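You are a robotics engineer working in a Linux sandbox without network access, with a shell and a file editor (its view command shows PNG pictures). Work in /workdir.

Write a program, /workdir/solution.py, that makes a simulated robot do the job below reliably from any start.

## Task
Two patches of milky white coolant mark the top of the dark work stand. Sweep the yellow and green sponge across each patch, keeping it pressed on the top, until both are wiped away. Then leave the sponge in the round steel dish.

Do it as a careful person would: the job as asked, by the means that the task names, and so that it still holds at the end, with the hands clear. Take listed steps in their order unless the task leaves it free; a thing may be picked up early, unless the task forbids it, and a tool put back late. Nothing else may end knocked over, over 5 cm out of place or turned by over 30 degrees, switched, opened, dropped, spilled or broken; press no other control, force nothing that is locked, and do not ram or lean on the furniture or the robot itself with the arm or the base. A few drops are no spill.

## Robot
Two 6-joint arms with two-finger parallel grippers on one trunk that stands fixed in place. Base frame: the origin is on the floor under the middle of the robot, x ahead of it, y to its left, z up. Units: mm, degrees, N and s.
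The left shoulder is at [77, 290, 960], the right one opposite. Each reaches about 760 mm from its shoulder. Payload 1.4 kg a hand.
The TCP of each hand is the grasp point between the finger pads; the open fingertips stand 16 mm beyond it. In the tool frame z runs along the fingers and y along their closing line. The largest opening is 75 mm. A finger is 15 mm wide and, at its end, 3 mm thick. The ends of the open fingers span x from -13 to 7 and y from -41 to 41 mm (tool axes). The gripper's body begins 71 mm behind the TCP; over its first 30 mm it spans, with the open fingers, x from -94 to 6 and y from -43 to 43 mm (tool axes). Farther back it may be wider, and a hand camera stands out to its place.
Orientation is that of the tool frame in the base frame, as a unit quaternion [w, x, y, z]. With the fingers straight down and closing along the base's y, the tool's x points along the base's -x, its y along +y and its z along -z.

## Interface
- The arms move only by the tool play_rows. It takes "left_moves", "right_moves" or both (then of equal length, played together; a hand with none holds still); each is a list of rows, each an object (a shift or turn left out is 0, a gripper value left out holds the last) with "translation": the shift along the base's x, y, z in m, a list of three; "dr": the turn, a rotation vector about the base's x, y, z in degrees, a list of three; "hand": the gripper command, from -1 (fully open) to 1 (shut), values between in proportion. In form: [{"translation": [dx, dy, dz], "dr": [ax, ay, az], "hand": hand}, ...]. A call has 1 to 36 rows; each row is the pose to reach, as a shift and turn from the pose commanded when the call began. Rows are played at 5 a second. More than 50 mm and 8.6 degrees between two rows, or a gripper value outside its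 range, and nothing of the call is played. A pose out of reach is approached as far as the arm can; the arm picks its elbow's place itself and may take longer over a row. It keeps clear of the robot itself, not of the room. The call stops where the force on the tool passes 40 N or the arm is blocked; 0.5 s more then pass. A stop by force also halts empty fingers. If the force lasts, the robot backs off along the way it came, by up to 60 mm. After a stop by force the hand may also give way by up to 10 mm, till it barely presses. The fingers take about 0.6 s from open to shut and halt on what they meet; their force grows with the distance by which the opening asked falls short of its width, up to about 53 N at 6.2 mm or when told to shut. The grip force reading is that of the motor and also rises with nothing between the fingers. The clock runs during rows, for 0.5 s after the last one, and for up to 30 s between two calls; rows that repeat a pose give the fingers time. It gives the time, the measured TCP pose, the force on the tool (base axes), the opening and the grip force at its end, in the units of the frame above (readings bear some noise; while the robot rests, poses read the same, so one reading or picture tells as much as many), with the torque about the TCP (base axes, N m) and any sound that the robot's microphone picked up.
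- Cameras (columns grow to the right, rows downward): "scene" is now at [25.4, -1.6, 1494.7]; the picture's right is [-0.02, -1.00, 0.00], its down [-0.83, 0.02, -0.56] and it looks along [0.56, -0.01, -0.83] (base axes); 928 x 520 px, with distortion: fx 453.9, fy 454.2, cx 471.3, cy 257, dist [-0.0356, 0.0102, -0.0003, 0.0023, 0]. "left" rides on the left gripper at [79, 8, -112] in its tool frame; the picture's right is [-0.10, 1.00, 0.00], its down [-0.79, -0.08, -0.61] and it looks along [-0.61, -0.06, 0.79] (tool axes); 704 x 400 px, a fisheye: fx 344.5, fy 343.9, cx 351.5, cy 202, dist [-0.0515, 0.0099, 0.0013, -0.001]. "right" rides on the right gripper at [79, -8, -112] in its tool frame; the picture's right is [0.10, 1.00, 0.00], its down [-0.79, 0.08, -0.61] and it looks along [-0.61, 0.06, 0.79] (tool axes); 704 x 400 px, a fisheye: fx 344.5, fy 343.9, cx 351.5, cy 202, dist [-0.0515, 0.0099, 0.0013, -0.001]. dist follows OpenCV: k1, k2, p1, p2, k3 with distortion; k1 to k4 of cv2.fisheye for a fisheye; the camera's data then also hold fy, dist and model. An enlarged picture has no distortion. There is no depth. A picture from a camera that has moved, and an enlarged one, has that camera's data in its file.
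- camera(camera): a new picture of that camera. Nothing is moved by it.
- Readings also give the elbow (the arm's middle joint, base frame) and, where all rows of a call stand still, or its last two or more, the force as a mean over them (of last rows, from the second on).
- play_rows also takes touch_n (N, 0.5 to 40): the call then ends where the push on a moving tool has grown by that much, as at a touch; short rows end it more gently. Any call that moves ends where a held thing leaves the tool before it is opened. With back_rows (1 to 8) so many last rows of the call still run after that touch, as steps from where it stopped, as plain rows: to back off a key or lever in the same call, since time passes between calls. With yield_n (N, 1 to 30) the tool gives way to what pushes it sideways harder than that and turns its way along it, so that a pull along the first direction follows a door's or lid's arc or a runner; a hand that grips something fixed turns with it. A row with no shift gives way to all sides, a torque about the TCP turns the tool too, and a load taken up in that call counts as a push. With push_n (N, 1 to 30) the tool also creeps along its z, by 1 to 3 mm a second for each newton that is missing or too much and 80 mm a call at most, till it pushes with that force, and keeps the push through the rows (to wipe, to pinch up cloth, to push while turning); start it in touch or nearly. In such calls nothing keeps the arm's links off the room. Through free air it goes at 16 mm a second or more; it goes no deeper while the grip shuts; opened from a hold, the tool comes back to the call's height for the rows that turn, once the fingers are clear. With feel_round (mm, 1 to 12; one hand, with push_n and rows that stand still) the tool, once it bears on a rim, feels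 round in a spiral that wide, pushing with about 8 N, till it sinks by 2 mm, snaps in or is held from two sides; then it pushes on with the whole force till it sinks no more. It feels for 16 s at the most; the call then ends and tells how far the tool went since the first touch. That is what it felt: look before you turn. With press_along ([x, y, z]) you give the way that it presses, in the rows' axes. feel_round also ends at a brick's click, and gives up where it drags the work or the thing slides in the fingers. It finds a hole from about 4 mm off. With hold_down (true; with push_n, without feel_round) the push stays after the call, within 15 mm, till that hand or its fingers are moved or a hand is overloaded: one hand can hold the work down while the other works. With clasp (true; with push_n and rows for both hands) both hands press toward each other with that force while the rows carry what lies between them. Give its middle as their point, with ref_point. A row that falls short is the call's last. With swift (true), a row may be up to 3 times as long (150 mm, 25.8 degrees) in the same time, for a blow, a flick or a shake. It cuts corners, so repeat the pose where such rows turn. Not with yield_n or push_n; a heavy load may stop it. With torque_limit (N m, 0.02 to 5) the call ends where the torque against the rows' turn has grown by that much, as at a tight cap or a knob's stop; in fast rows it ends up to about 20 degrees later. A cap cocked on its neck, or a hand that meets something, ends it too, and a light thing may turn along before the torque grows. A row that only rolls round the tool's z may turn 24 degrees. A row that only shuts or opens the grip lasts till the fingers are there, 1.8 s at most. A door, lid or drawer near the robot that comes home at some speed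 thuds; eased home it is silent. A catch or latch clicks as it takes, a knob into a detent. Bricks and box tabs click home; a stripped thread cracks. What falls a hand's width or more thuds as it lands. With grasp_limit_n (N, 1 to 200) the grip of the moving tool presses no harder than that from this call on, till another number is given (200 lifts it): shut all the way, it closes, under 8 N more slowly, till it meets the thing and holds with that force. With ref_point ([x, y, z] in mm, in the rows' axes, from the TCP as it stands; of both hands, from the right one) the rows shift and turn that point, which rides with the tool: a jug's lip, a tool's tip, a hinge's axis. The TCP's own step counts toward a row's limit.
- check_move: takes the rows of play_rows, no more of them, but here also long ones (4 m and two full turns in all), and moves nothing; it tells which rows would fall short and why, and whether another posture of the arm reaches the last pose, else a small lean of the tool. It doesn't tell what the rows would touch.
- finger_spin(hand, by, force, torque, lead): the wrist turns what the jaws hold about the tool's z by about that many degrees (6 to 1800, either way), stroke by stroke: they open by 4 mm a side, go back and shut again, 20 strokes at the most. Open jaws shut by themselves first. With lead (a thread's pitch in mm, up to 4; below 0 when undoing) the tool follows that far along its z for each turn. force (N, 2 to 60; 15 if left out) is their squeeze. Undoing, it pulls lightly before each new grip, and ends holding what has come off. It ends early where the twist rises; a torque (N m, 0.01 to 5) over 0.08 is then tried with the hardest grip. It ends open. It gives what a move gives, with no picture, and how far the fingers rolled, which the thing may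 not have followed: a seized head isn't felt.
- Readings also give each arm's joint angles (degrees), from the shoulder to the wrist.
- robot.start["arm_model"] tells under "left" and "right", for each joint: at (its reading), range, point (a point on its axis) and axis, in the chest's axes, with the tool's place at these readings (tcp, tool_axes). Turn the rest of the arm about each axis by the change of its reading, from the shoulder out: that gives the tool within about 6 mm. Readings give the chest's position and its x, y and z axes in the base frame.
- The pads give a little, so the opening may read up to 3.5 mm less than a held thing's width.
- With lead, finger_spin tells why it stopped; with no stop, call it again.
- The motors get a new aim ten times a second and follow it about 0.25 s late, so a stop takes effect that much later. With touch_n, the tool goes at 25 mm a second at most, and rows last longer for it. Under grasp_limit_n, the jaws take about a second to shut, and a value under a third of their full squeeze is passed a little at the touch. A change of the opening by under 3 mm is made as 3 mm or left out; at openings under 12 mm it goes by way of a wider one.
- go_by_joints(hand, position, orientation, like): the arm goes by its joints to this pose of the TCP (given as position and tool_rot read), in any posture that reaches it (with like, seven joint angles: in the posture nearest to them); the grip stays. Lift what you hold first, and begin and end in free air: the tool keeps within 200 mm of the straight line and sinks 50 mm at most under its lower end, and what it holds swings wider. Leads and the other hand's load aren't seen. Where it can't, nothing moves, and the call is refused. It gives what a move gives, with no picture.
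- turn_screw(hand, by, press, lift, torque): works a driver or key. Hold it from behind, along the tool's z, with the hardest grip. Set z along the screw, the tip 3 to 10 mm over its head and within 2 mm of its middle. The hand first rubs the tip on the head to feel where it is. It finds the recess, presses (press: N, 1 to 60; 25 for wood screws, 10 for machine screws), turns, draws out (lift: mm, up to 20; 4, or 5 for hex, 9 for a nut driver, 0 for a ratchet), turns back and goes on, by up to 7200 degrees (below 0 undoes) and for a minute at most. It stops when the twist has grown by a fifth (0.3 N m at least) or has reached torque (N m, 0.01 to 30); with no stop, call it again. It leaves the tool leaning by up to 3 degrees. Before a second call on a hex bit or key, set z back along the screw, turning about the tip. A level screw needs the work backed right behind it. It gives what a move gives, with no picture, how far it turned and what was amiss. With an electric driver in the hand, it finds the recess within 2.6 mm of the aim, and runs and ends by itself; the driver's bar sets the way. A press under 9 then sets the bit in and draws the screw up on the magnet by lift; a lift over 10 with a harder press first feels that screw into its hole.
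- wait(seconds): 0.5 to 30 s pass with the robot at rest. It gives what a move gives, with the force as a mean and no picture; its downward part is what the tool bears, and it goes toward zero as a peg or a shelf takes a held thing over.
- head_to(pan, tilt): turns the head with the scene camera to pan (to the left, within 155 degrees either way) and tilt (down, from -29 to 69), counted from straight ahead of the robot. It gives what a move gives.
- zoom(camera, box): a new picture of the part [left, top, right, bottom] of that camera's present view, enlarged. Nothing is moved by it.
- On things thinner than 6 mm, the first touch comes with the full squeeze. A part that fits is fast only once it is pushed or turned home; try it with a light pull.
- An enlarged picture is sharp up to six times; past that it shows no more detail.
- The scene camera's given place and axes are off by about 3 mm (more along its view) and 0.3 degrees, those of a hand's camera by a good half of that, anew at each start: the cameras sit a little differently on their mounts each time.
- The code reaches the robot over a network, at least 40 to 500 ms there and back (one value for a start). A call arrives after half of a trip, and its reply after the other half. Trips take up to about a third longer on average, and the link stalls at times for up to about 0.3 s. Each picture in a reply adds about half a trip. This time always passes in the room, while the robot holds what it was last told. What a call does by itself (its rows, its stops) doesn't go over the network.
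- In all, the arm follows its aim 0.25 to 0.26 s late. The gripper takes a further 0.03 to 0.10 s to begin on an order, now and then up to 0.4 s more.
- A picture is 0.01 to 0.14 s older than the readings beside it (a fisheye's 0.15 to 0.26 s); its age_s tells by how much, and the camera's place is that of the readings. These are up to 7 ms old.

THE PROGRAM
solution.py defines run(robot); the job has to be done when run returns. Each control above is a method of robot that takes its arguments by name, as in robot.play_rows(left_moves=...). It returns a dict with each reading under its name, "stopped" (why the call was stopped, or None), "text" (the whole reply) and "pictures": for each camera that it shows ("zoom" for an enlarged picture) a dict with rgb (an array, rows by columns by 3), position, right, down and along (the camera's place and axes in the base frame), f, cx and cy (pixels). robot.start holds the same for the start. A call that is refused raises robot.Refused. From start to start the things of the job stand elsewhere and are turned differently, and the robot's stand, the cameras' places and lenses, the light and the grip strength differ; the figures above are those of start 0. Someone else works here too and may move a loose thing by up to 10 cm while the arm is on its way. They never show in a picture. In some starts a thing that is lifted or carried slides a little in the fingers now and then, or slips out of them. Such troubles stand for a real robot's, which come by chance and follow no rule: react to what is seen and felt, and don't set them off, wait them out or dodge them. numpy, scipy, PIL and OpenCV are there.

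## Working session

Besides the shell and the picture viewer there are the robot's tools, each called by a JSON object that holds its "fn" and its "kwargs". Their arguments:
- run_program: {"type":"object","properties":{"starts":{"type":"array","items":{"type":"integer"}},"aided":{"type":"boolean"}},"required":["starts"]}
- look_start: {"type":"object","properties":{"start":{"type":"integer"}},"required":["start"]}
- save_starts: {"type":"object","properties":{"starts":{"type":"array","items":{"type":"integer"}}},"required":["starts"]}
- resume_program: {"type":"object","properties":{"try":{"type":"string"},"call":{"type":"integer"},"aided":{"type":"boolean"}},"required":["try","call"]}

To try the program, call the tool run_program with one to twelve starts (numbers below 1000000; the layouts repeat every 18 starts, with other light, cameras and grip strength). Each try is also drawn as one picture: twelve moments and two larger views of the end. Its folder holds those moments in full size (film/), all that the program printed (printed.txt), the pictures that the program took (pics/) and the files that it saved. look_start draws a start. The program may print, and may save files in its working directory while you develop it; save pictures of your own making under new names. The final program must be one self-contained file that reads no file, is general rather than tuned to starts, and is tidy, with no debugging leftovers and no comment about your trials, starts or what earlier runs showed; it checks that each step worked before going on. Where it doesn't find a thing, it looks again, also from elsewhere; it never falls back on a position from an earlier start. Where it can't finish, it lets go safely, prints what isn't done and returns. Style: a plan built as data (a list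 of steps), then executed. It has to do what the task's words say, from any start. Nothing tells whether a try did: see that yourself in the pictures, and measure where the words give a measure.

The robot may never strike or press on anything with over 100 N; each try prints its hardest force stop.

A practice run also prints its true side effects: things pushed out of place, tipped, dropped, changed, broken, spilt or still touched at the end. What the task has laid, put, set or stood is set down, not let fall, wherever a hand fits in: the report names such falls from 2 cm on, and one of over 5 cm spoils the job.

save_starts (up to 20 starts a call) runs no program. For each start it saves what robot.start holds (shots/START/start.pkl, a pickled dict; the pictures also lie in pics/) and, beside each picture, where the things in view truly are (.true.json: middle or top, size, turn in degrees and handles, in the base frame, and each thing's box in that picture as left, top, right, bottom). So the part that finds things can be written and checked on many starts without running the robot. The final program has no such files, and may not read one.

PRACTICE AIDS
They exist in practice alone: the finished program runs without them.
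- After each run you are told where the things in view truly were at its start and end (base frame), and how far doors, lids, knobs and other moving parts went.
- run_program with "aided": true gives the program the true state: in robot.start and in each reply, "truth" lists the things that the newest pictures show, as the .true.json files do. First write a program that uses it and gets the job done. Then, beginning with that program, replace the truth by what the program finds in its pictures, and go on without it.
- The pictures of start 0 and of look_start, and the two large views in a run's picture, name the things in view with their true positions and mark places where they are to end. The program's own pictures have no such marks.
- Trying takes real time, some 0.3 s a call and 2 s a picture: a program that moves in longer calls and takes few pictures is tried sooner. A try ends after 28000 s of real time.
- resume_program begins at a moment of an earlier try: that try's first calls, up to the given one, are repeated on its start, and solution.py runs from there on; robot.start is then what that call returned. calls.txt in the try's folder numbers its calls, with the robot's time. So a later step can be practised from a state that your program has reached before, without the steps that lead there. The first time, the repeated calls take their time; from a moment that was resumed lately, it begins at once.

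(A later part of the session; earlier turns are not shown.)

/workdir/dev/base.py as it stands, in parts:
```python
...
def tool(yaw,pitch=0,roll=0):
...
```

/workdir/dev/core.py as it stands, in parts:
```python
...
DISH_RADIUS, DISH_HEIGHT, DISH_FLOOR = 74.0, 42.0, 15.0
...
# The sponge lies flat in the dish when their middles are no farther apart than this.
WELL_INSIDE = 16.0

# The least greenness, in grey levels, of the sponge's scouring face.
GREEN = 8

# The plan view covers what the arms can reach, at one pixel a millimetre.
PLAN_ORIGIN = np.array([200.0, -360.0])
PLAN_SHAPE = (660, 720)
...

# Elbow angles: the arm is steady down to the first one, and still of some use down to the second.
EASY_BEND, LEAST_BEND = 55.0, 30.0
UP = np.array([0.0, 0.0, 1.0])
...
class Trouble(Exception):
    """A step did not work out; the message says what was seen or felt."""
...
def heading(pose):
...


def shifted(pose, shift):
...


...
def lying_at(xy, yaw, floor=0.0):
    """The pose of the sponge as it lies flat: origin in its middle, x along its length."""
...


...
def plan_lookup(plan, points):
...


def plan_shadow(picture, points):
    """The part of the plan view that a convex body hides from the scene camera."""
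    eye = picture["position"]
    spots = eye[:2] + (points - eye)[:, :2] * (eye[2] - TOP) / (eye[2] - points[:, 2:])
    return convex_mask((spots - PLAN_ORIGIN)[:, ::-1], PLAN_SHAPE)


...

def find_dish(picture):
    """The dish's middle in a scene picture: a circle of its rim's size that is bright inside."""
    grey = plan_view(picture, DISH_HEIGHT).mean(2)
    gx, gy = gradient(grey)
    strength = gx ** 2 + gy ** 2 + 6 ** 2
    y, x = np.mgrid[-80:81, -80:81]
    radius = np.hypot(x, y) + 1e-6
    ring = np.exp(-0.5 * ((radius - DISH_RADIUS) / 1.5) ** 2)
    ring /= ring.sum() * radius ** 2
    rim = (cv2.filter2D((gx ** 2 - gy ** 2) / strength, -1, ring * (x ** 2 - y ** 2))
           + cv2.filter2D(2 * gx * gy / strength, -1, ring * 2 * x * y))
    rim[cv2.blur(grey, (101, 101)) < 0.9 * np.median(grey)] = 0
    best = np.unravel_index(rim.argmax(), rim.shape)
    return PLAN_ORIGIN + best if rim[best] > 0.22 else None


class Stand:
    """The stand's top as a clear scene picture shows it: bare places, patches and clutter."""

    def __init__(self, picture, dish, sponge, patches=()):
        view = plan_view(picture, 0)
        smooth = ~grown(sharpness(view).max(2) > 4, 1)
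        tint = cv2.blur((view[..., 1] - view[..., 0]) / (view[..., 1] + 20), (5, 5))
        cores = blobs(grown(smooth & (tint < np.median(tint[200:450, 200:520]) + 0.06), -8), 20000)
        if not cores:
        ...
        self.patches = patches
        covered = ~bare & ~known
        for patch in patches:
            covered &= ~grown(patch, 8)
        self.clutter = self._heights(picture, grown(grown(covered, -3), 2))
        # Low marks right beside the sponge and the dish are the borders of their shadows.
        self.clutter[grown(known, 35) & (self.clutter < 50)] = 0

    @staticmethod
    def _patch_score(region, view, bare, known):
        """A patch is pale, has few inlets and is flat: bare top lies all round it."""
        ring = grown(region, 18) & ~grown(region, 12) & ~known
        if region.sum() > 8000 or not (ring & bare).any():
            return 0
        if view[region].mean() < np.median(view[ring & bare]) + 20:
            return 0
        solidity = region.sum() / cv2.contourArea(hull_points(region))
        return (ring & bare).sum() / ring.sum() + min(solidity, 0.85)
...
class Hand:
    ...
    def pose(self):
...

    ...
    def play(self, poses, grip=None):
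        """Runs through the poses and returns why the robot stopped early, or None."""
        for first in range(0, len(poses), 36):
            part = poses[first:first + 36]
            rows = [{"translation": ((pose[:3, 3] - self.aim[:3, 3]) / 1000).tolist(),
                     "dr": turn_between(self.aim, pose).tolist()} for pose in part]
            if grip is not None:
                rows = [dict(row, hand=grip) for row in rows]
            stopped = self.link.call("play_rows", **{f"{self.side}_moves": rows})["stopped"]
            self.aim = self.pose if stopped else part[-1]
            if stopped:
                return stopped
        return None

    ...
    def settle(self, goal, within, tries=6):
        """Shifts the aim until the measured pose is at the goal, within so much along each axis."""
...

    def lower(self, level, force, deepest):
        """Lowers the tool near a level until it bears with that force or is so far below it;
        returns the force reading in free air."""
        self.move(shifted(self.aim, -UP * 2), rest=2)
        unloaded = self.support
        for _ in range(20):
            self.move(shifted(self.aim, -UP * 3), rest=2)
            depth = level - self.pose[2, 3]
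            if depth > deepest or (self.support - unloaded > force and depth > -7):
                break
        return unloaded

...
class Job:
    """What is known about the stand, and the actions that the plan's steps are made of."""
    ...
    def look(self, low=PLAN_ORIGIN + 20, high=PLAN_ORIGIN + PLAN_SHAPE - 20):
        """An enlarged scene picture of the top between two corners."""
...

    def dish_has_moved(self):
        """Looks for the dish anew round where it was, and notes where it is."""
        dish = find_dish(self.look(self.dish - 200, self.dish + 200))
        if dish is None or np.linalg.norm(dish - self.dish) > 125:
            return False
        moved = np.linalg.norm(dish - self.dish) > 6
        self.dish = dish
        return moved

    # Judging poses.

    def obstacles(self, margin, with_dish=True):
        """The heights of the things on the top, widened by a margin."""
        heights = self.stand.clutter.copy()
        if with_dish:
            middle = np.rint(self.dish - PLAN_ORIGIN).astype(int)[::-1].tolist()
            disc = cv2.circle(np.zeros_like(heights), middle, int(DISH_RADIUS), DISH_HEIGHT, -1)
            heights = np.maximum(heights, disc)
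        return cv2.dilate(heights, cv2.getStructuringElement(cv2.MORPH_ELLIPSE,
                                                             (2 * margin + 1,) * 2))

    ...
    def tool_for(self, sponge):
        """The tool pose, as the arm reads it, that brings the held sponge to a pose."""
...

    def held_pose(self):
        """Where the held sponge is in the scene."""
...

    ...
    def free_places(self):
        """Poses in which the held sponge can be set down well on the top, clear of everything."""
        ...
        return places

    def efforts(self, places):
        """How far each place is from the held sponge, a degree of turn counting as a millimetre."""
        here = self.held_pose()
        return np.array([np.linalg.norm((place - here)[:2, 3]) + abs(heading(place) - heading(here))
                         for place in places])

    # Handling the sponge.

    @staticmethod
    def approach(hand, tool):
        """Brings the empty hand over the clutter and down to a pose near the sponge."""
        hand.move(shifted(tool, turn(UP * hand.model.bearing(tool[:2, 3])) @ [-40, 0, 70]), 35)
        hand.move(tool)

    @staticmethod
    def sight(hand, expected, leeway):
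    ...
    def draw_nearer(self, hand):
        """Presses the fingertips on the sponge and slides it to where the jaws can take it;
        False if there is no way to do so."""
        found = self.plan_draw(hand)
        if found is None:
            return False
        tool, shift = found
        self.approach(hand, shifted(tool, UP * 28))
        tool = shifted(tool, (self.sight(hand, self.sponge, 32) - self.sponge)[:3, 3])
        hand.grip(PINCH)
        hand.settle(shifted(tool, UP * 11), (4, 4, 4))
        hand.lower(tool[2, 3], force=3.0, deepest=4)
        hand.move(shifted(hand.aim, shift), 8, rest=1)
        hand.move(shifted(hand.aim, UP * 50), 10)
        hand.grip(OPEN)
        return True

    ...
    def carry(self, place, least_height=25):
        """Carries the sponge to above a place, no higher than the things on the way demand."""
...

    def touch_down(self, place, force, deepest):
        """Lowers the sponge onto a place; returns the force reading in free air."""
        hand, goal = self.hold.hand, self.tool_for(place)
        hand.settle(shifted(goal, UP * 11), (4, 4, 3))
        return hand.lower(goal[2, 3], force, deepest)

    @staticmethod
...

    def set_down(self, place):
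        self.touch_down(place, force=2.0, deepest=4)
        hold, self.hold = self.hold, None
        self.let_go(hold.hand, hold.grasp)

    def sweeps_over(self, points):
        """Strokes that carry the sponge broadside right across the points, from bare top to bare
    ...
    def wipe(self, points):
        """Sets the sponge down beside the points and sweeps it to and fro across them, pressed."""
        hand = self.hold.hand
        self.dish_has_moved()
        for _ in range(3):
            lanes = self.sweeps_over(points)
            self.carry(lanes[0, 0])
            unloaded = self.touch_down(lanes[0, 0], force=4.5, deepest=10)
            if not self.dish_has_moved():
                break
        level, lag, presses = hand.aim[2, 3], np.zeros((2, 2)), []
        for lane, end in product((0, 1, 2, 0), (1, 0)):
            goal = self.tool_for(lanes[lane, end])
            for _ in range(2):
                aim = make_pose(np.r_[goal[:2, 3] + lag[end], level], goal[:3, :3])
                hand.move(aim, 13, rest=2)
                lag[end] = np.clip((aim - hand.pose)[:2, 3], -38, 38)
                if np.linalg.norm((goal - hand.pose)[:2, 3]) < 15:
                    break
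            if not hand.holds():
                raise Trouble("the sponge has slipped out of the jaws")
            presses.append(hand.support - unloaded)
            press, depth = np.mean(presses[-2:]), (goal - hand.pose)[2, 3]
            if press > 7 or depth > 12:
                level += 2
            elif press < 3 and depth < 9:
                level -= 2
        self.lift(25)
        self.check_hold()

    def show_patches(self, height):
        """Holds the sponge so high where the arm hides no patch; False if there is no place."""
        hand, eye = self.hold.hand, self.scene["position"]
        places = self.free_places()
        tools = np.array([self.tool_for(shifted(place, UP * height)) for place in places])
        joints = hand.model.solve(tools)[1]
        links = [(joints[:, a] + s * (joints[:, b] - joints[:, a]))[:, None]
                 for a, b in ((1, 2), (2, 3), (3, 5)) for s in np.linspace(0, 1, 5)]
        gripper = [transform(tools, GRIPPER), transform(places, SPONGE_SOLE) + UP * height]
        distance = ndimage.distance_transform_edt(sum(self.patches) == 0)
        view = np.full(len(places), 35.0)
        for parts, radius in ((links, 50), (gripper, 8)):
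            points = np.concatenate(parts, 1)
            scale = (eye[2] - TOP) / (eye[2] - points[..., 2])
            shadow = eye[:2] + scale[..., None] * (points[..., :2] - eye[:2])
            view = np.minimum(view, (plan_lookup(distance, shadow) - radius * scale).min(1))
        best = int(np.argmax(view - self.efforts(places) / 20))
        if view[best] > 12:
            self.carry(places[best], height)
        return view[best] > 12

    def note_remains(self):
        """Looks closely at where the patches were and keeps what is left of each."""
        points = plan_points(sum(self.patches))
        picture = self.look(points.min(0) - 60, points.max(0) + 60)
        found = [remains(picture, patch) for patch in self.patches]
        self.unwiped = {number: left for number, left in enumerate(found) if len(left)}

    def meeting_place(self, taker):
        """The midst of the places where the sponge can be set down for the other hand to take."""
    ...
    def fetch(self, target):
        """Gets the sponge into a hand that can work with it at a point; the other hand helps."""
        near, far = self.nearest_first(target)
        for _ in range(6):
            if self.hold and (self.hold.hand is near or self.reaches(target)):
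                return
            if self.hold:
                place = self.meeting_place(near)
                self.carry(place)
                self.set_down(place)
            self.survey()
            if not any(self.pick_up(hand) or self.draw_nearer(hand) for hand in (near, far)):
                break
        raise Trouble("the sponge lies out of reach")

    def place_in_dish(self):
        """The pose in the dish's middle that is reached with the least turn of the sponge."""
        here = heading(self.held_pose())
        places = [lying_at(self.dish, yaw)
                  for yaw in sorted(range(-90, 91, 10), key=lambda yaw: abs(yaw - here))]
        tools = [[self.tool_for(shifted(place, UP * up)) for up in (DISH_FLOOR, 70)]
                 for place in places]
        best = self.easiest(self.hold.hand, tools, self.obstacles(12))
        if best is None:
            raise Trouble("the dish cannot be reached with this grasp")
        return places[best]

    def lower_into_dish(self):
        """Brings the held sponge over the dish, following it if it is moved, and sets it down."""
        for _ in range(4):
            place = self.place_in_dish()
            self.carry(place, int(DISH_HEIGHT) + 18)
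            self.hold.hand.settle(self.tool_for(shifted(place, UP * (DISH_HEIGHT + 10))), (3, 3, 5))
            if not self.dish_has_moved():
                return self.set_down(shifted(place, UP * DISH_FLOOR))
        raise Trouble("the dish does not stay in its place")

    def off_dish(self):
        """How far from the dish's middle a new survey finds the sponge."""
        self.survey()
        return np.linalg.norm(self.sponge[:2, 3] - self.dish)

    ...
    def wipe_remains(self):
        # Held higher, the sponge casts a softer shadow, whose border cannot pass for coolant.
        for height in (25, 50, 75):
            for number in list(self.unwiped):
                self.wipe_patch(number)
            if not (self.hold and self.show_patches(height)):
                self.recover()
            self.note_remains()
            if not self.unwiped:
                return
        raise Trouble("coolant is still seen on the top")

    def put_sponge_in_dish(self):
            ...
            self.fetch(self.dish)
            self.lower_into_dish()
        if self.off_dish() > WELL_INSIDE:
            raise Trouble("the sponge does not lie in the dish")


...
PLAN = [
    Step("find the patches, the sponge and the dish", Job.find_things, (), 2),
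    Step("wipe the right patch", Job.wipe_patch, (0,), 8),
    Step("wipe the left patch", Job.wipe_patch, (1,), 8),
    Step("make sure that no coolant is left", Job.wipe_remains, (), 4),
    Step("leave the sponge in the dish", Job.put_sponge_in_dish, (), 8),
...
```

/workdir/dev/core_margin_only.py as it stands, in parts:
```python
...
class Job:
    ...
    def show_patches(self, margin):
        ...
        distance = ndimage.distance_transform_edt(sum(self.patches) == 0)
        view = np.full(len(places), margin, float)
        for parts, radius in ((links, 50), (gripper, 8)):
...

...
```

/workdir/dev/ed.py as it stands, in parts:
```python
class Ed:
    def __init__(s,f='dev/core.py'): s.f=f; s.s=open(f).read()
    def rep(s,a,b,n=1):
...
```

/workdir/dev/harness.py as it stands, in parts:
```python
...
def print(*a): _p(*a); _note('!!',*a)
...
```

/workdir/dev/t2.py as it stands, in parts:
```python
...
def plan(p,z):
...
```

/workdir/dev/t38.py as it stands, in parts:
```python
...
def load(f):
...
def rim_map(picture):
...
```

```bash
cd /workdir && cp dev/core.py dev/core_v7.py && python3 - <<'EOF'
s=open('dev/core_v7.py').read()
def rep(a,b):
    global s
    assert s.count(a)==1,a
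    s=s.replace(a,b)
rep('''def find_dish(picture):
    """The dish's middle in a scene picture: a circle of its rim's size that is bright inside."""
''','''def plan_disc(middle, radius):
    centre = np.rint(middle - PLAN_ORIGIN).astype(int)[::-1].tolist()
    return cv2.circle(np.zeros(PLAN_SHAPE, np.uint8), centre, int(radius), 1, -1) > 0


def find_dish(picture, last=None):
    """The dish's middle in a scene picture: a circle of its rim's size that is bright inside.
    Where it was last seen the circle alone will do, for a hand may hang over it."""
''')
rep('''    rim[cv2.blur(grey, (101, 101)) < 0.9 * np.median(grey)] = 0
    best = np.unravel_index(rim.argmax(), rim.shape)
    return PLAN_ORIGIN + best if rim[best] > 0.22 else None
''','''    possible = cv2.blur(grey, (101, 101)) > 0.9 * np.median(grey)
    if last is not None:
        possible = (possible & plan_disc(last, 125)) | plan_disc(last, UNMOVED)
    rim[~possible] = 0
    best = np.unravel_index(rim.argmax(), rim.shape)
    return PLAN_ORIGIN + best if rim[best] > 0.28 else None
''')
# keep the plan helpers together
disc=s[s.index('def plan_disc'):s.index('def find_dish')]
s=s.replace(disc,''); rep('def plan_shadow(',disc+'def plan_shadow(')
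rep('''WELL_INSIDE = 16.0
''','''WELL_INSIDE = 16.0

# The dish has stayed in its place if it is seen this near to where it was.
UNMOVED = 6.0
''')
rep(s[s.index('    def dish_has_moved(self):'):s.index('    # Judging poses.')],'''    def look_for_dish(self):
        """The dish's middle, if it is seen round where it was."""
        return find_dish(self.look(self.dish - 200, self.dish + 200), self.dish)

    def dish_stays(self):
        dish = self.look_for_dish()
        return dish is not None and np.linalg.norm(dish - self.dish) <= UNMOVED

    def follow_dish(self):
        """Finds the dish anew, if need be with the held sponge taken aside; True if it moved."""
        dish = self.look_for_dish()
        if dish is None:
            self.uncover(plan_disc(self.dish, DISH_RADIUS), 100, int(DISH_HEIGHT) + 18)
            dish = self.look_for_dish()
        if dish is None:
            raise Trouble("the dish is not in view")
        before, self.dish = self.dish, dish
        return np.linalg.norm(dish - before) > UNMOVED

''')
rep(s[s.index('    def obstacles(self, margin, with_dish=True):'):s.index('        return cv2.dilate(heights')],'''    def obstacles(self, margin):
        """The heights of the things on the top, widened by a margin."""
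        heights = np.maximum(self.stand.clutter, DISH_HEIGHT * plan_disc(self.dish, DISH_RADIUS))
''')
assert 'with_dish' not in s
rep('''        here = self.held_pose()
        here = lying_at(here[:2, 3], heading(here))
''','''        here, place = (lying_at(pose[:2, 3], heading(pose)) for pose in (self.held_pose(), place))
''')
rep('''    def touch_down(self, place, force, deepest):
        """Lowers the sponge onto a place; returns the force reading in free air."""
        hand, goal = self.hold.hand, self.tool_for(place)
        hand.settle(shifted(goal, UP * 11), (4, 4, 3))
        return hand.lower(goal[2, 3], force, deepest)
''','''    def touch_down(self, place, press=RESTING):
        """Lowers the sponge onto a place; returns the force reading in free air."""
        hand, goal = self.hold.hand, self.tool_for(place)
        if np.linalg.norm(place[:2, 3] - self.dish) < DISH_RADIUS:
            hand.settle(shifted(goal, UP * (DISH_HEIGHT - DISH_FLOOR + 10)), (3, 3, 5))
        hand.settle(shifted(goal, UP * 11), (4, 4, 3))
        return hand.lower(goal[2, 3], press)

    def alight(self, choose, press=RESTING):
        """Brings the sponge down at the first of the poses that `choose` gives, choosing anew
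        unless the dish is seen to stay. Returns the poses and the force reading in free air."""
        self.follow_dish()
        only_hidden = False
        for _ in range(4):
            poses = choose()
            place = poses.reshape(-1, 4, 4)[0]
            self.carry(place)
            if only_hidden or self.dish_stays():
                unloaded = self.touch_down(place, press)
                if only_hidden or self.dish_stays():
                    return poses, unloaded
            only_hidden = not self.follow_dish()
        raise Trouble("the dish does not stay in its place")
''')
rep('''    def lower(self, level, force, deepest):
        """Lowers the tool near a level until it bears with that force or is so far below it;
        returns the force reading in free air."""
''','''    def lower(self, level, press):
        """Lowers the tool until it bears near a level; returns the force reading in free air."""
''')
rep("if depth > deepest or (self.support - unloaded > force and depth > -7):","if depth > press.depth or (self.support - unloaded > press.force and depth > -7):")
rep("hand.lower(tool[2, 3], force=3.0, deepest=4)","hand.lower(tool[2, 3], DRAWING)")
rep('''# Elbow angles:''','''# Lowering ends at so much force, or so deep below the level of touch.
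Press = namedtuple("Press", "force depth")
RESTING, DRAWING, WIPING = Press(2.0, 4.0), Press(3.0, 4.0), Press(4.5, 10.0)

# Elbow angles:''')
rep('''    def set_down(self, place):
        self.touch_down(place, force=2.0, deepest=4)
''','''    def release(self):
''')
rep('''        self.dish_has_moved()
        for _ in range(3):
            lanes = self.sweeps_over(points)
            self.carry(lanes[0, 0])
            unloaded = self.touch_down(lanes[0, 0], force=4.5, deepest=10)
            if not self.dish_has_moved():
                break
''','''        lanes, unloaded = self.alight(lambda: self.sweeps_over(points), WIPING)
''')
rep('''    def show_patches(self, height):
        """Holds the sponge so high where the arm hides no patch; False if there is no place."""
''','''    def uncover(self, region, margin, height):
        """Holds the sponge so high where the arm keeps out of the scene camera's view of a region
        of the plan, by that margin if it can; False if the region may still be hidden."""
''')
rep("distance_transform_edt(sum(self.patches) == 0)","distance_transform_edt(region == 0)")
rep("view = np.full(len(places), 35.0)","view = np.full(len(places), margin, float)")
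rep('''        if view[best] > 12:
            self.carry(places[best], height)
''','''        self.carry(places[best], height)
''')
rep("self.show_patches(height)","self.uncover(sum(self.patches), 35, height)")
rep('''                place = self.meeting_place(near)
                self.carry(place)
                self.set_down(place)
''','''                self.alight(lambda: self.meeting_place(near))
                self.release()
''')
rep('''        places = [lying_at(self.dish, yaw)
''','''        places = [lying_at(self.dish, yaw, DISH_FLOOR)
''')
rep('''        tools = [[self.tool_for(shifted(place, UP * up)) for up in (DISH_FLOOR, 70)]
                 for place in places]
''','''        tools = [[self.tool_for(shifted(place, UP * up)) for up in (0, 55)] for place in places]
''')
rep(s[s.index('    def lower_into_dish(self):'):s.index('    def off_dish(self):')],'')
rep('''            self.carry(place)
            self.set_down(place)
''','''            self.carry(place)
            self.touch_down(place)
            self.release()
''')
rep('''            self.lower_into_dish()
''','''            self.alight(self.place_in_dish)
            self.release()
''')
open('dev/core.py','w').write(s)
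EOF
awk 'length>100' dev/core.py; python3 -m pyflakes dev/core.py 2>/dev/null; grep -n "set_down\|dish_has_moved\|show_patches\|lower_into" dev/core.py
cat > dev/t39.py <<'EOF'
import sys,glob,json; sys.path.insert(0,'dev')
from t38 import *
def one(d):
    cv2.setNumThreads(1)
    z=sorted(glob.glob(d+'/pics/*_zoom.png')); out=[]; surv=[]; last=None
    for f in z:
        p=load(f)
        if p['f']>1700: continue
        rim,br=rim_map(p)
        if p['f']<950:
            last=find_dish(p); surv.append(round(float(plan_lookup(rim,last)),2) if last is not None else None); continue
        new=find_dish(p,last); old=rim[plan_disc(last,6)].max()
        other=(rim*((br>0.9)&plan_disc(last,125)&~plan_disc(last if new is None else new,12))).max()
        if new is None or np.linalg.norm(new-last)>3.5 or other>0.2: out.append(f"{f[-12:-9]}: {None if new is None else (new-last).tolist()} old {old:.2f} other {other:.2f}")
        if new is not None: last=new
    return d[5:],surv,out
if __name__=='__main__':
    ds=sorted(sum([glob.glob('runs/'+a) for a in sys.argv[1:]],[])); S=[]
    with Pool(4) as pool:
        for n,s,o in pool.imap(one,ds):
            S+=[(x or 0,n) for x in s]
            if o: print(n,o,flush=True)
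    print(sorted(S)[:8],len(S))
EOF
python3 dev/t39.py '023_*' '024_*' '025_*' '026_*' '027_*' '028_*' '029_*' '030_*'
```

```text
023_start22 ['069: [0.0, 0.0] old 0.61 other 0.21', '106: [0.0, 0.0] old 0.60 other 0.20', '121: [0.0, 0.0] old 0.62 other 0.21', '140: [0.0, 0.0] old 0.61 other 0.20', '155: [0.0, 0.0] old 0.61 other 0.22']
023_start23 ['043: [-1.0, -1.0] old 0.63 other 0.28', '059: [0.0, 1.0] old 0.62 other 0.28', '080: [0.0, 0.0] old 0.62 other 0.28', '097: [0.0, 0.0] old 0.62 other 0.28']
023_start36 ['074: [0.0, 0.0] old 0.66 other 0.21', '132: [0.0, 0.0] old 0.66 other 0.21', '149: [0.0, 0.0] old 0.66 other 0.20', '165: [0.0, 0.0] old 0.66 other 0.20', '182: [0.0, 0.0] old 0.65 other 0.21']
024_start45 ['082: [-1.0, 0.0] old 0.76 other 0.22', '102: [0.0, 0.0] old 0.77 other 0.23', '121: [0.0, 0.0] old 0.76 other 0.23', '136: [0.0, 0.0] old 0.77 other 0.23']
024_start46 ['073: [0.0, 0.0] old 0.69 other 0.22', '088: [1.0, 0.0] old 0.69 other 0.21', '107: [-1.0, 0.0] old 0.69 other 0.23', '125: [0.0, 0.0] old 0.69 other 0.23', '222: [-1.0, 0.0] old 0.53 other 0.21']
024_start47 ['069: [0.0, 0.0] old 0.65 other 0.21', '083: [0.0, 0.0] old 0.65 other 0.21', '101: [0.0, 0.0] old 0.64 other 0.21', '117: [0.0, 0.0] old 0.64 other 0.22']
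024_start48 ['074: [-1.0, 0.0] old 0.62 other 0.26', '096: [0.0, 0.0] old 0.62 other 0.25', '116: [0.0, 0.0] old 0.62 other 0.25', '136: [0.0, 0.0] old 0.61 other 0.25', '229: [-9.0, -93.0] old 0.04 other 0.23', '235: [-3.0, 2.0] old 0.39 other 0.15']
024_start49 ['069: [0.0, 0.0] old 0.69 other 0.25', '088: [0.0, 0.0] old 0.68 other 0.24', '108: [0.0, 0.0] old 0.69 other 0.25', '124: [0.0, 0.0] old 0.67 other 0.24', '217: [-1.0, -1.0] old 0.47 other 0.20']
024_start50 ['064: [0.0, 0.0] old 0.72 other 0.25', '082: [0.0, 0.0] old 0.72 other 0.25', '103: [0.0, 0.0] old 0.72 other 0.25', '118: [0.0, 0.0] old 0.68 other 0.26']
024_start51 ['044: [0.0, 0.0] old 0.63 other 0.22', '059: [0.0, 0.0] old 0.64 other 0.22', '078: [0.0, 0.0] old 0.63 other 0.22', '094: [0.0, 0.0] old 0.63 other 0.21', '116: [0.0, 0.0] old 0.64 other 0.22', '131: [0.0, 0.0] old 0.62 other 0.21']
024_start52 ['039: [0.0, 0.0] old 0.73 other 0.21', '078: [0.0, 0.0] old 0.73 other 0.21', '093: [0.0, 0.0] old 0.72 other 0.21']
024_start53 ['058: [0.0, 0.0] old 0.62 other 0.23', '075: [0.0, 0.0] old 0.63 other 0.22', '103: [0.0, 0.0] old 0.63 other 0.23', '116: [0.0, 0.0] old 0.63 other 0.22']
024_start54 ['121: [1.0, 0.0] old 0.66 other 0.20', '215: [-1.0, 0.0] old 0.44 other 0.26']
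024_start55 ['044: [0.0, 0.0] old 0.69 other 0.22', '061: [0.0, 0.0] old 0.70 other 0.22', '085: [0.0, 0.0] old 0.69 other 0.22', '103: [-1.0, 1.0] old 0.53 other 0.23', '196: [-2.0, -1.0] old 0.44 other 0.24']
024_start56 ['049: [0.0, 0.0] old 0.60 other 0.21', '065: [0.0, -1.0] old 0.60 other 0.22', '086: [0.0, 0.0] old 0.61 other 0.22', '101: [0.0, 1.0] old 0.61 other 0.21', '195: [-2.0, 0.0] old 0.43 other 0.25']
025_start47 ['072: [0.0, 0.0] old 0.65 other 0.21', '106: [0.0, 0.0] old 0.66 other 0.20', '120: [0.0, 0.0] old 0.64 other 0.22']
025_start57 ['070: [0.0, 0.0] old 0.69 other 0.22', '085: [0.0, 0.0] old 0.70 other 0.21', '103: [0.0, 0.0] old 0.70 other 0.21', '119: [0.0, 0.0] old 0.68 other 0.22', '212: [-1.0, -1.0] old 0.52 other 0.23']
025_start58 ['066: [0.0, 0.0] old 0.67 other 0.21', '085: [0.0, 0.0] old 0.67 other 0.21', '106: [0.0, 0.0] old 0.67 other 0.21', '123: [0.0, 0.0] old 0.67 other 0.22', '145: [0.0, 0.0] old 0.67 other 0.21', '162: [0.0, 0.0] old 0.67 other 0.22', '255: [-1.0, 0.0] old 0.46 other 0.25']
025_start59 ['043: [-1.0, 0.0] old 0.63 other 0.27', '062: [0.0, 0.0] old 0.60 other 0.26', '082: [0.0, 0.0] old 0.59 other 0.26', '098: [1.0, 0.0] old 0.60 other 0.26']
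025_start61 ['071: [0.0, 1.0] old 0.59 other 0.20', '220: [-1.0, 2.0] old 0.46 other 0.23']
025_start62 ['220: [0.0, -1.0] old 0.47 other 0.21']
025_start63 ['070: [0.0, -1.0] old 0.76 other 0.23', '086: [0.0, 0.0] old 0.75 other 0.24', '104: [0.0, 0.0] old 0.76 other 0.23', '117: [0.0, 0.0] old 0.76 other 0.24', '211: [-1.0, -1.0] old 0.49 other 0.23']
025_start64 ['070: [0.0, 0.0] old 0.64 other 0.21', '087: [0.0, 0.0] old 0.64 other 0.22', '105: [0.0, 0.0] old 0.64 other 0.21', '125: [0.0, 0.0] old 0.64 other 0.22']
025_start65 ['070: [-1.0, 0.0] old 0.73 other 0.20', '085: [1.0, 0.0] old 0.74 other 0.20', '103: [-1.0, 0.0] old 0.74 other 0.21', '122: [1.0, 0.0] old 0.73 other 0.21']
025_start66 ['071: [-1.0, 0.0] old 0.54 other 0.26', '090: [0.0, 0.0] old 0.54 other 0.25', '110: [0.0, 0.0] old 0.53 other 0.24', '130: [0.0, 0.0] old 0.54 other 0.25', '224: [-1.0, -1.0] old 0.40 other 0.23']
025_start67 ['049: [0.0, -1.0] old 0.74 other 0.27', '068: [0.0, 0.0] old 0.74 other 0.26', '093: [0.0, 0.0] old 0.73 other 0.26', '107: [0.0, 1.0] old 0.73 other 0.25', '203: [0.0, -1.0] old 0.46 other 0.23']
026_start68 ['051: [0.0, -1.0] old 0.65 other 0.26', '067: [0.0, 1.0] old 0.64 other 0.26', '086: [0.0, -1.0] old 0.65 other 0.26', '102: [0.0, 1.0] old 0.64 other 0.26', '201: [11.0, -79.0] old 0.05 other 0.19']
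026_start69 ['045: [-1.0, 0.0] old 0.62 other 0.22', '064: [0.0, 0.0] old 0.62 other 0.23', '084: [0.0, 0.0] old 0.62 other 0.23', '101: [0.0, 0.0] old 0.61 other 0.22']
026_start70 ['045: [-1.0, 0.0] old 0.68 other 0.23', '061: [0.0, 0.0] old 0.69 other 0.22', '081: [0.0, 0.0] old 0.69 other 0.22', '097: [0.0, 0.0] old 0.68 other 0.22']
026_start71 ['042: [0.0, 0.0] old 0.67 other 0.24', '057: [-1.0, 0.0] old 0.68 other 0.23', '078: [0.0, 0.0] old 0.68 other 0.22', '091: [0.0, 0.0] old 0.68 other 0.22']
026_start72 ['071: [0.0, 0.0] old 0.64 other 0.22', '087: [0.0, 0.0] old 0.65 other 0.21', '104: [0.0, 0.0] old 0.64 other 0.22', '121: [55.0, 35.0] old 0.02 other 0.25', '137: [0.0, 0.0] old 0.61 other 0.25', '233: [-2.0, 0.0] old 0.44 other 0.21']
026_start73 ['067: [-1.0, -1.0] old 0.65 other 0.22', '085: [0.0, 0.0] old 0.65 other 0.22', '105: [0.0, 0.0] old 0.66 other 0.22', '120: [-1.0, 1.0] old 0.52 other 0.25', '220: [-2.0, -2.0] old 0.45 other 0.20']
026_start74 ['043: [0.0, 0.0] old 0.69 other 0.23', '058: [0.0, 0.0] old 0.68 other 0.23', '079: [0.0, 0.0] old 0.68 other 0.23', '095: [0.0, 0.0] old 0.68 other 0.23', '190: [-2.0, 0.0] old 0.43 other 0.24']
026_start75 ['072: [0.0, 0.0] old 0.70 other 0.23', '089: [0.0, 0.0] old 0.70 other 0.24', '110: [0.0, 0.0] old 0.70 other 0.23', '127: [0.0, 0.0] old 0.70 other 0.23', '232: [-1.0, -1.0] old 0.44 other 0.25']
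026_start76 ['069: [-1.0, 0.0] old 0.64 other 0.21', '126: [0.0, 0.0] old 0.64 other 0.21', '147: [0.0, 0.0] old 0.63 other 0.20', '163: [-1.0, 0.0] old 0.61 other 0.22', '253: [-1.0, 2.0] old 0.43 other 0.27']
026_start77 ['045: [-1.0, -1.0] old 0.70 other 0.29', '061: [0.0, 1.0] old 0.70 other 0.28', '079: [0.0, -1.0] old 0.70 other 0.28', '096: [0.0, 1.0] old 0.70 other 0.29', '123: [1.0, -3.0] old 0.34 other 0.22']
026_start78 ['211: [-1.0, -2.0] old 0.46 other 0.22']
026_start79 ['222: [-1.0, 0.0] old 0.48 other 0.22']
027_start104729 ['042: [-1.0, 0.0] old 0.65 other 0.29', '058: [0.0, 1.0] old 0.65 other 0.28', '078: [0.0, 0.0] old 0.66 other 0.28', '093: [0.0, -1.0] old 0.65 other 0.28']
027_start250007 ['040: [0.0, -1.0] old 0.69 other 0.28', '054: [0.0, 0.0] old 0.70 other 0.28', '072: [0.0, 1.0] old 0.70 other 0.28', '086: [0.0, -1.0] old 0.70 other 0.28']
027_start377771 ['044: [0.0, 0.0] old 0.69 other 0.29', '060: [0.0, 0.0] old 0.68 other 0.29', '079: [0.0, 0.0] old 0.68 other 0.28', '093: [0.0, 0.0] old 0.68 other 0.28']
027_start512346 ['069: [-1.0, 0.0] old 0.68 other 0.25', '088: [0.0, 0.0] old 0.68 other 0.24', '109: [0.0, 0.0] old 0.68 other 0.25', '128: [0.0, 0.0] old 0.68 other 0.25', '225: [-1.0, -2.0] old 0.41 other 0.21']
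027_start731113 ['231: [0.0, -1.0] old 0.47 other 0.20']
027_start81 ['068: [-1.0, 0.0] old 0.62 other 0.23', '084: [0.0, 0.0] old 0.62 other 0.22', '102: [0.0, 0.0] old 0.63 other 0.23', '117: [0.0, 0.0] old 0.62 other 0.23', '220: [-4.0, 0.0] old 0.42 other 0.17']
027_start82 ['067: [-1.0, 0.0] old 0.68 other 0.21', '080: [0.0, 0.0] old 0.66 other 0.22', '099: [0.0, 0.0] old 0.67 other 0.22', '115: [0.0, 0.0] old 0.67 other 0.21', '141: [0.0, 0.0] old 0.68 other 0.21', '156: [0.0, 0.0] old 0.67 other 0.22', '176: [0.0, 0.0] old 0.67 other 0.22', '192: [0.0, 0.0] old 0.67 other 0.21', '298: [-1.0, -1.0] old 0.67 other 0.21', '313: [0.0, 0.0] old 0.67 other 0.21', '333: [0.0, 0.0] old 0.67 other 0.21', '347: [0.0, 0.0] old 0.67 other 0.22', '367: [0.0, 0.0] old 0.67 other 0.21', '381: [0.0, 0.0] old 0.66 other 0.21', '458: [-1.0, -1.0] old 0.67 other 0.21', '473: [0.0, 0.0] old 0.67 other 0.22', '562: [-1.0, -1.0] old 0.51 other 0.20']
027_start83 ['076: [0.0, -1.0] old 0.72 other 0.21', '090: [0.0, 0.0] old 0.74 other 0.21', '114: [0.0, 0.0] old 0.73 other 0.21', '200: [0.0, -1.0] old 0.73 other 0.22', '216: [0.0, 0.0] old 0.72 other 0.21']
027_start84 ['072: [-1.0, 0.0] old 0.60 other 0.25', '089: [0.0, 0.0] old 0.60 other 0.23', '109: [0.0, 0.0] old 0.60 other 0.24', '126: [0.0, 0.0] old 0.60 other 0.23', '226: [0.0, -1.0] old 0.37 other 0.21']
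027_start85 ['069: [0.0, 0.0] old 0.69 other 0.24', '088: [0.0, 0.0] old 0.68 other 0.24', '108: [0.0, 0.0] old 0.69 other 0.24', '123: [0.0, 0.0] old 0.67 other 0.24', '221: [-1.0, 0.0] old 0.42 other 0.22']
028_start82 ['067: [-1.0, -1.0] old 0.66 other 0.22', '083: [0.0, 0.0] old 0.68 other 0.21', '101: [0.0, 0.0] old 0.67 other 0.21', '117: [0.0, 0.0] old 0.67 other 0.22', '210: [-2.0, -1.0] old 0.51 other 0.20']
029_start104729 ['045: [1.0, -1.0] old 0.65 other 0.28', '062: [-1.0, 1.0] old 0.67 other 0.29', '082: [0.0, 0.0] old 0.65 other 0.28', '100: [0.0, -1.0] old 0.66 other 0.28', '122: [0.0, 0.0] old 0.65 other 0.29', '139: [0.0, 1.0] old 0.64 other 0.28', '159: [0.0, 0.0] old 0.65 other 0.28', '172: [0.0, 0.0] old 0.66 other 0.28']
029_start81 ['077: [-1.0, 0.0] old 0.61 other 0.22', '094: [0.0, 0.0] old 0.62 other 0.22', '111: [0.0, 0.0] old 0.62 other 0.23', '127: [0.0, 0.0] old 0.62 other 0.22', '150: [0.0, 0.0] old 0.62 other 0.23', '166: [0.0, 0.0] old 0.62 other 0.23', '186: [0.0, 0.0] old 0.62 other 0.23', '201: [0.0, 0.0] old 0.61 other 0.22', '292: [-4.0, -1.0] old 0.44 other 0.19']
029_start82 ['070: [-1.0, -1.0] old 0.68 other 0.22', '088: [0.0, 0.0] old 0.68 other 0.21', '110: [0.0, 0.0] old 0.68 other 0.21', '127: [0.0, 0.0] old 0.68 other 0.21', '148: [0.0, 0.0] old 0.68 other 0.21', '164: [0.0, 0.0] old 0.68 other 0.20', '184: [0.0, 0.0] old 0.68 other 0.21', '199: [0.0, 0.0] old 0.68 other 0.20']
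030_start104729 ['044: [-1.0, 0.0] old 0.65 other 0.28', '061: [0.0, 1.0] old 0.66 other 0.28', '083: [0.0, 0.0] old 0.66 other 0.28', '100: [0.0, 0.0] old 0.65 other 0.28', '121: [0.0, -1.0] old 0.65 other 0.28', '134: [0.0, 1.0] old 0.64 other 0.27', '154: [0.0, 0.0] old 0.66 other 0.28', '168: [0.0, 0.0] old 0.66 other 0.27']
030_start81 ['087: [-1.0, 0.0] old 0.62 other 0.23', '103: [0.0, 1.0] old 0.62 other 0.24', '120: [0.0, -1.0] old 0.62 other 0.22', '135: [0.0, 1.0] old 0.62 other 0.24', '158: [0.0, -1.0] old 0.61 other 0.22', '173: [0.0, 1.0] old 0.62 other 0.24', '193: [0.0, -1.0] old 0.61 other 0.23', '210: [0.0, 1.0] old 0.62 other 0.23', '303: [-4.0, -1.0] old 0.44 other 0.20']
030_start82 ['067: [0.0, 0.0] old 0.66 other 0.21', '080: [-1.0, -1.0] old 0.67 other 0.21', '099: [0.0, 0.0] old 0.67 other 0.21', '116: [0.0, 0.0] old 0.67 other 0.21', '146: [0.0, 0.0] old 0.68 other 0.22', '163: [0.0, 0.0] old 0.67 other 0.21', '183: [0.0, 0.0] old 0.67 other 0.21', '201: [0.0, 0.0] old 0.67 other 0.21', '299: [-2.0, -1.0] old 0.50 other 0.23']
030_start83 ['071: [0.0, 0.0] old 0.72 other 0.21', '089: [0.0, 0.0] old 0.73 other 0.20', '109: [0.0, 0.0] old 0.73 other 0.20', '125: [0.0, 0.0] old 0.72 other 0.22', '145: [0.0, 0.0] old 0.72 other 0.22', '158: [0.0, 0.0] old 0.72 other 0.22', '176: [0.0, 0.0] old 0.72 other 0.21', '189: [0.0, 0.0] old 0.73 other 0.20', '286: None old 0.10 other 0.04']
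[(0.42, '023_start24'), (0.42, '023_start24'), (0.46, '023_start22'), (0.46, '023_start22'), (0.51, '025_start66'), (0.52, '025_start66'), (0.52, '025_start66'), (0.52, '025_start66')] 320
```

```bash
cd /workdir && python3 - <<'EOF'
s=open('dev/core.py').read(); old=open('dev/core_v7.py').read()
def rep(a,b):
    global s
    assert s.count(a)==1,a
    s=s.replace(a,b)
def part(t,a,b): return t[t.index(a):t.index(b)]
rep('''    Where it was last seen the circle alone will do, for a hand may hang over it."""
''','''    Where it was last seen, a part of the circle will do, for a hand may hang over it."""
''')
rep(part(s,'    possible = cv2.blur(grey','class Stand:'),'''    weight = cv2.blur(grey, (101, 101)) > 0.9 * np.median(grey)
    if last is not None:
        weight = np.where(plan_disc(last, UNMOVED), 1.5, weight & plan_disc(last, 125))
    rim *= weight
    best = np.unravel_index(rim.argmax(), rim.shape)
    return PLAN_ORIGIN + best if rim[best] > 0.32 else None


''')
rep(part(s,'    def look_for_dish(self):','    # Judging poses.'),'''    def dish_shift(self):
        """Looks for the dish anew and notes its place; how far it has moved, None if hidden."""
        dish = find_dish(self.look(self.dish - 200, self.dish + 200), self.dish)
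        if dish is None:
            return None
        before, self.dish = self.dish, dish
        return np.linalg.norm(dish - before)

    def off_middle(self, place):
        """How far a pose is from the dish's middle, in the plan."""
        return np.linalg.norm(place[:2, 3] - self.dish)

''')
rep("if np.linalg.norm(place[:2, 3] - self.dish) < DISH_RADIUS:","if self.off_middle(place) < DISH_RADIUS:")
rep("return np.linalg.norm(self.sponge[:2, 3] - self.dish)","return self.off_middle(self.sponge)")
rep(part(s,'    def alight(self','    @staticmethod\n    def let_go'),'''    def still_suits(self, place):
        """Whether the dish has stayed since a place was chosen. For a place in the dish its rim
        has to be seen; if it is not, the sponge is taken well away from there."""
        inside = self.off_middle(place) < DISH_RADIUS
        shift = self.dish_shift()
        if shift is None and inside:
            self.carry(max(self.free_places(), key=self.off_middle), int(DISH_HEIGHT) + 18)
            raise Trouble("the dish is not seen under the sponge")
        return shift is None or shift <= UNMOVED

    def alight(self, choose, press=RESTING):
        """Brings the sponge down at the first of the poses that `choose` gives, choosing anew if
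        the dish is moved meanwhile. Returns the poses and the force reading in free air."""
        self.dish_shift()
        for _ in range(4):
            poses = choose()
            place = poses.reshape(-1, 4, 4)[0]
            self.carry(place)
            if self.still_suits(place):
                unloaded = self.touch_down(place, press)
                if self.still_suits(place):
                    return poses, unloaded
        raise Trouble("the dish does not stay in its place")

''')
rep(part(s,'    def uncover(self','    def note_remains'),part(old,'    def show_patches(self','    def note_remains'))
rep("self.uncover(sum(self.patches), 35, height)","self.show_patches(height)")
rep('''            places = self.free_places()
            place = places[int(self.efforts(places).argmin())]
            self.carry(place)
            self.touch_down(place)
            self.release()
''','''            self.alight(self.nearest_free_place)
            self.release()
''')
rep('''    # Handling the sponge.
''','''    def nearest_free_place(self):
        places = self.free_places()
        return places[int(self.efforts(places).argmin())]

    # Handling the sponge.
''')
open('dev/core.py','w').write(s)
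EOF
awk 'length>100' dev/core.py; python3 -m py_compile dev/core.py; diff dev/core_v6.py dev/core.py; cat dev/fault.py
```

```text
23a24,26
> # The dish has stayed in its place if it is seen this near to where it was.
> UNMOVED = 6.0
> 
45a49,52
> # Lowering ends at so much force, or so deep below the level of touch.
> Press = namedtuple("Press", "force depth")
> RESTING, DRAWING, WIPING = Press(2.0, 4.0), Press(3.0, 4.0), Press(4.5, 10.0)
> 
216a224,228
> def plan_disc(middle, radius):
>     centre = np.rint(middle - PLAN_ORIGIN).astype(int)[::-1].tolist()
>     return cv2.circle(np.zeros(PLAN_SHAPE, np.uint8), centre, int(radius), 1, -1) > 0
> 
> 
287,288c299,301
< def find_dish(picture):
<     """The dish's middle in a scene picture: a circle of its rim's size that is bright inside."""
---
> def find_dish(picture, last=None):
>     """The dish's middle in a scene picture: a circle of its rim's size that is bright inside.
>     Where it was last seen, a part of the circle will do, for a hand may hang over it."""
298c311,314
<     rim[cv2.blur(grey, (101, 101)) < 0.9 * np.median(grey)] = 0
---
>     weight = cv2.blur(grey, (101, 101)) > 0.9 * np.median(grey)
>     if last is not None:
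>         weight = np.where(plan_disc(last, UNMOVED), 1.5, weight & plan_disc(last, 125))
>     rim *= weight
300c316
<     return PLAN_ORIGIN + best if rim[best] > 0.22 else None
---
>     return PLAN_ORIGIN + best if rim[best] > 0.32 else None
363c379
<     edges = np.hypot(*gradient(view)) > 6
---
>     edges = sharpness(view) > 4
560,562c576,577
<     def lower(self, level, force, deepest):
<         """Lowers the tool near a level until it bears with that force or is so far below it;
<         returns the force reading in free air."""
---
>     def lower(self, level, press):
>         """Lowers the tool until it bears near a level; returns the force reading in free air."""
568c583
<             if depth > deepest or (self.support - unloaded > force and depth > -7):
---
>             if depth > press.depth or (self.support - unloaded > press.force and depth > -7):
669,676c684,694
<     def dish_has_moved(self):
<         """Looks for the dish anew round where it was, and notes where it is."""
<         dish = find_dish(self.look(self.dish - 200, self.dish + 200))
<         if dish is None or np.linalg.norm(dish - self.dish) > 125:
<             return False
<         moved = np.linalg.norm(dish - self.dish) > 6
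<         self.dish = dish
<         return moved
---
>     def dish_shift(self):
>         """Looks for the dish anew and notes its place; how far it has moved, None if hidden."""
>         dish = find_dish(self.look(self.dish - 200, self.dish + 200), self.dish)
>         if dish is None:
>             return None
>         before, self.dish = self.dish, dish
>         return np.linalg.norm(dish - before)
> 
>     def off_middle(self, place):
>         """How far a pose is from the dish's middle, in the plan."""
>         return np.linalg.norm(place[:2, 3] - self.dish)
680c698
<     def obstacles(self, margin, with_dish=True):
---
>     def obstacles(self, margin):
682,686c700
<         heights = self.stand.clutter.copy()
<         if with_dish:
<             middle = np.rint(self.dish - PLAN_ORIGIN).astype(int)[::-1].tolist()
<             disc = cv2.circle(np.zeros_like(heights), middle, int(DISH_RADIUS), DISH_HEIGHT, -1)
<             heights = np.maximum(heights, disc)
---
>         heights = np.maximum(self.stand.clutter, DISH_HEIGHT * plan_disc(self.dish, DISH_RADIUS))
767a782,785
>     def nearest_free_place(self):
>         places = self.free_places()
>         return places[int(self.efforts(places).argmin())]
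> 
859c877
<         hand.lower(tool[2, 3], force=3.0, deepest=4)
---
>         hand.lower(tool[2, 3], DRAWING)
883,884c901
<         here = self.held_pose()
<         here = lying_at(here[:2, 3], heading(here))
---
>         here, place = (lying_at(pose[:2, 3], heading(pose)) for pose in (self.held_pose(), place))
896c913
<     def touch_down(self, place, force, deepest):
---
>     def touch_down(self, place, press=RESTING):
898a916,917
>         if self.off_middle(place) < DISH_RADIUS:
>             hand.settle(shifted(goal, UP * (DISH_HEIGHT - DISH_FLOOR + 10)), (3, 3, 5))
900c919,943
<         return hand.lower(goal[2, 3], force, deepest)
---
>         return hand.lower(goal[2, 3], press)
> 
>     def still_suits(self, place):
>         """Whether the dish has stayed since a place was chosen. For a place in the dish its rim
>         has to be seen; if it is not, the sponge is taken well away from there."""
>         inside = self.off_middle(place) < DISH_RADIUS
>         shift = self.dish_shift()
>         if shift is None and inside:
>             self.carry(max(self.free_places(), key=self.off_middle), int(DISH_HEIGHT) + 18)
>             raise Trouble("the dish is not seen under the sponge")
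>         return shift is None or shift <= UNMOVED
> 
>     def alight(self, choose, press=RESTING):
>         """Brings the sponge down at the first of the poses that `choose` gives, choosing anew if
>         the dish is moved meanwhile. Returns the poses and the force reading in free air."""
>         self.dish_shift()
>         for _ in range(4):
>             poses = choose()
>             place = poses.reshape(-1, 4, 4)[0]
>             self.carry(place)
>             if self.still_suits(place):
>                 unloaded = self.touch_down(place, press)
>                 if self.still_suits(place):
>                     return poses, unloaded
>         raise Trouble("the dish does not stay in its place")
922,923c965
<     def set_down(self, place):
<         self.touch_down(place, force=2.0, deepest=4)
---
>     def release(self):
962,968c1004
<         self.dish_has_moved()
<         for _ in range(3):
<             lanes = self.sweeps_over(points)
<             self.carry(lanes[0, 0])
<             unloaded = self.touch_down(lanes[0, 0], force=4.5, deepest=10)
<             if not self.dish_has_moved():
<                 break
---
>         lanes, unloaded = self.alight(lambda: self.sweeps_over(points), WIPING)
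989,990c1025,1026
<     def show_patches(self):
<         """Holds the sponge where the arm hides no patch; False if there is no such place."""
---
>     def show_patches(self, height):
>         """Holds the sponge so high where the arm hides no patch; False if there is no place."""
993c1029
<         tools = np.array([self.tool_for(shifted(place, UP * 25)) for place in places])
---
>         tools = np.array([self.tool_for(shifted(place, UP * height)) for place in places])
997c1033
<         gripper = [transform(tools, GRIPPER), transform(places, SPONGE_SOLE) + UP * 25]
---
>         gripper = [transform(tools, GRIPPER), transform(places, SPONGE_SOLE) + UP * height]
1007c1043
<             self.carry(places[best])
---
>             self.carry(places[best], height)
1036,1038c1072,1073
<                 place = self.meeting_place(near)
<                 self.carry(place)
<                 self.set_down(place)
---
>                 self.alight(lambda: self.meeting_place(near))
>                 self.release()
1047c1082
<         places = [lying_at(self.dish, yaw)
---
>         places = [lying_at(self.dish, yaw, DISH_FLOOR)
1049,1050c1084
<         tools = [[self.tool_for(shifted(place, UP * up)) for up in (DISH_FLOOR, 70)]
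<                  for place in places]
---
>         tools = [[self.tool_for(shifted(place, UP * up)) for up in (0, 55)] for place in places]
1056,1065d1089
<     def lower_into_dish(self):
<         """Brings the held sponge over the dish, following it if it is moved, and sets it down."""
<         for _ in range(4):
<             place = self.place_in_dish()
<             self.carry(place, int(DISH_HEIGHT) + 18)
<             self.hold.hand.settle(self.tool_for(shifted(place, UP * (DISH_HEIGHT + 10))), (3, 3, 5))
<             if not self.dish_has_moved():
<                 return self.set_down(shifted(place, UP * DISH_FLOOR))
<         raise Trouble("the dish does not stay in its place")
< 
1069c1093
<         return np.linalg.norm(self.sponge[:2, 3] - self.dish)
---
>         return self.off_middle(self.sponge)
1098,1101c1122,1123
<             places = self.free_places()
<             place = places[int(self.efforts(places).argmin())]
<             self.carry(place)
<             self.set_down(place)
---
>             self.alight(self.nearest_free_place)
>             self.release()
1123c1145,1146
<         for _ in range(3):
---
>         # Held higher, the sponge casts a softer shadow, whose border cannot pass for coolant.
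>         for height in (25, 50, 75):
1126c1149
<             if not (self.hold and self.show_patches()):
---
>             if not (self.hold and self.show_patches(height)):
1138c1161,1162
<             self.lower_into_dish()
---
>             self.alight(self.place_in_dish)
>             self.release()

# ---- fault injection (development only)
_carry=Job.carry; _F={'n':0}
def _drop(self,where,height):
    hand=self.hold.hand
    self.lift(height)
    hand.move(shifted(self.tool_for(shifted(where,UP*height)),UP*(hand.aim[2,3]-hand.pose[2,3])),20)
    hand.grip(OPEN); hand.move(shifted(hand.aim,UP*12)); hand.grip(PINCH)
    raise Trouble('INJECTED drop')
def _c(self,place,least_height=25):
    seed=int(abs(self.link.robot.start['left_position'][0])*10)
    if least_height==25 and _F['n']==0 and seed%2:
        _F['n']=1; here=self.held_pose()
        _drop(self,lying_at((here[:2,3]+place[:2,3])/2,heading(here)),30)
    if least_height>25 and _F['n']<2:
        _F['n']=2; D=(35,50,65,85)[seed//2%4]; way=(self.held_pose()-place)[:2,3]; way/=np.linalg.norm(way)
        print('drop at',D)
        _drop(self,shifted(place,np.r_[way*D,0]),60)
    return _carry(self,place,least_height)
Job.carry=_c
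```

```bash
cd /workdir && cut -c1-200 runs/030_start83/calls.txt | sed -n 205,250p | sed 's/play_rows/p/' | tr '\n' ';'; cat > dev/last_step.py <<'EOF'


# ---- practice: only the last step
_init = Job.__init__
def _i(self, robot):
    _init(self, robot)
    self.patches = [plan_disc(np.array([480., -200.]), 20), plan_disc(np.array([450., -60.]), 20)]
Job.__init__ = _i
_shift = Job.dish_shift
def _s(self):
    r = _shift(self); print("dish shift", r, self.dish, "clock", self.link.now["clock"]); return r
Job.dish_shift = _s
del PLAN[:-1]
EOF
cat dev/core.py dev/last_step.py > solution.py
```

```text
205 284.2 s p;206 285.4 s p;207 287.4 s p;208 289.6 s p;209 290.8 s p;210 293.6 s p;211 293.7 s zoom;212 297.0 s p;213 298.4 s p;214 298.5 s camera;215 299.8 s p;216 300.6 s p;217 302.6 s p;218 302.7 s camera;219 304.8 s p;220 304.9 s camera;221 306.0 s p;222 307.1 s p;223 308.1 s p;224 309.1 s p;225 309.2 s camera;226 310.3 s p;227 311.3 s p;228 312.3 s p;229 313.3 s p;230 314.3 s p;231 315.3 s p;232 316.3 s p;233 316.4 s camera;234 317.5 s p;235 318.5 s p;236 319.6 s p;237 320.6 s p;238 320.7 s camera;239 322.3 s p;240 323.9 s p;241 324.0 s camera;242 325.3 s p;243 326.4 s p;244 326.5 s camera;245 327.8 s p;246 330.2 s p;247 330.3 s camera;248 331.5 s p;249 332.3 s p;250 332.4 s zoom;
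```

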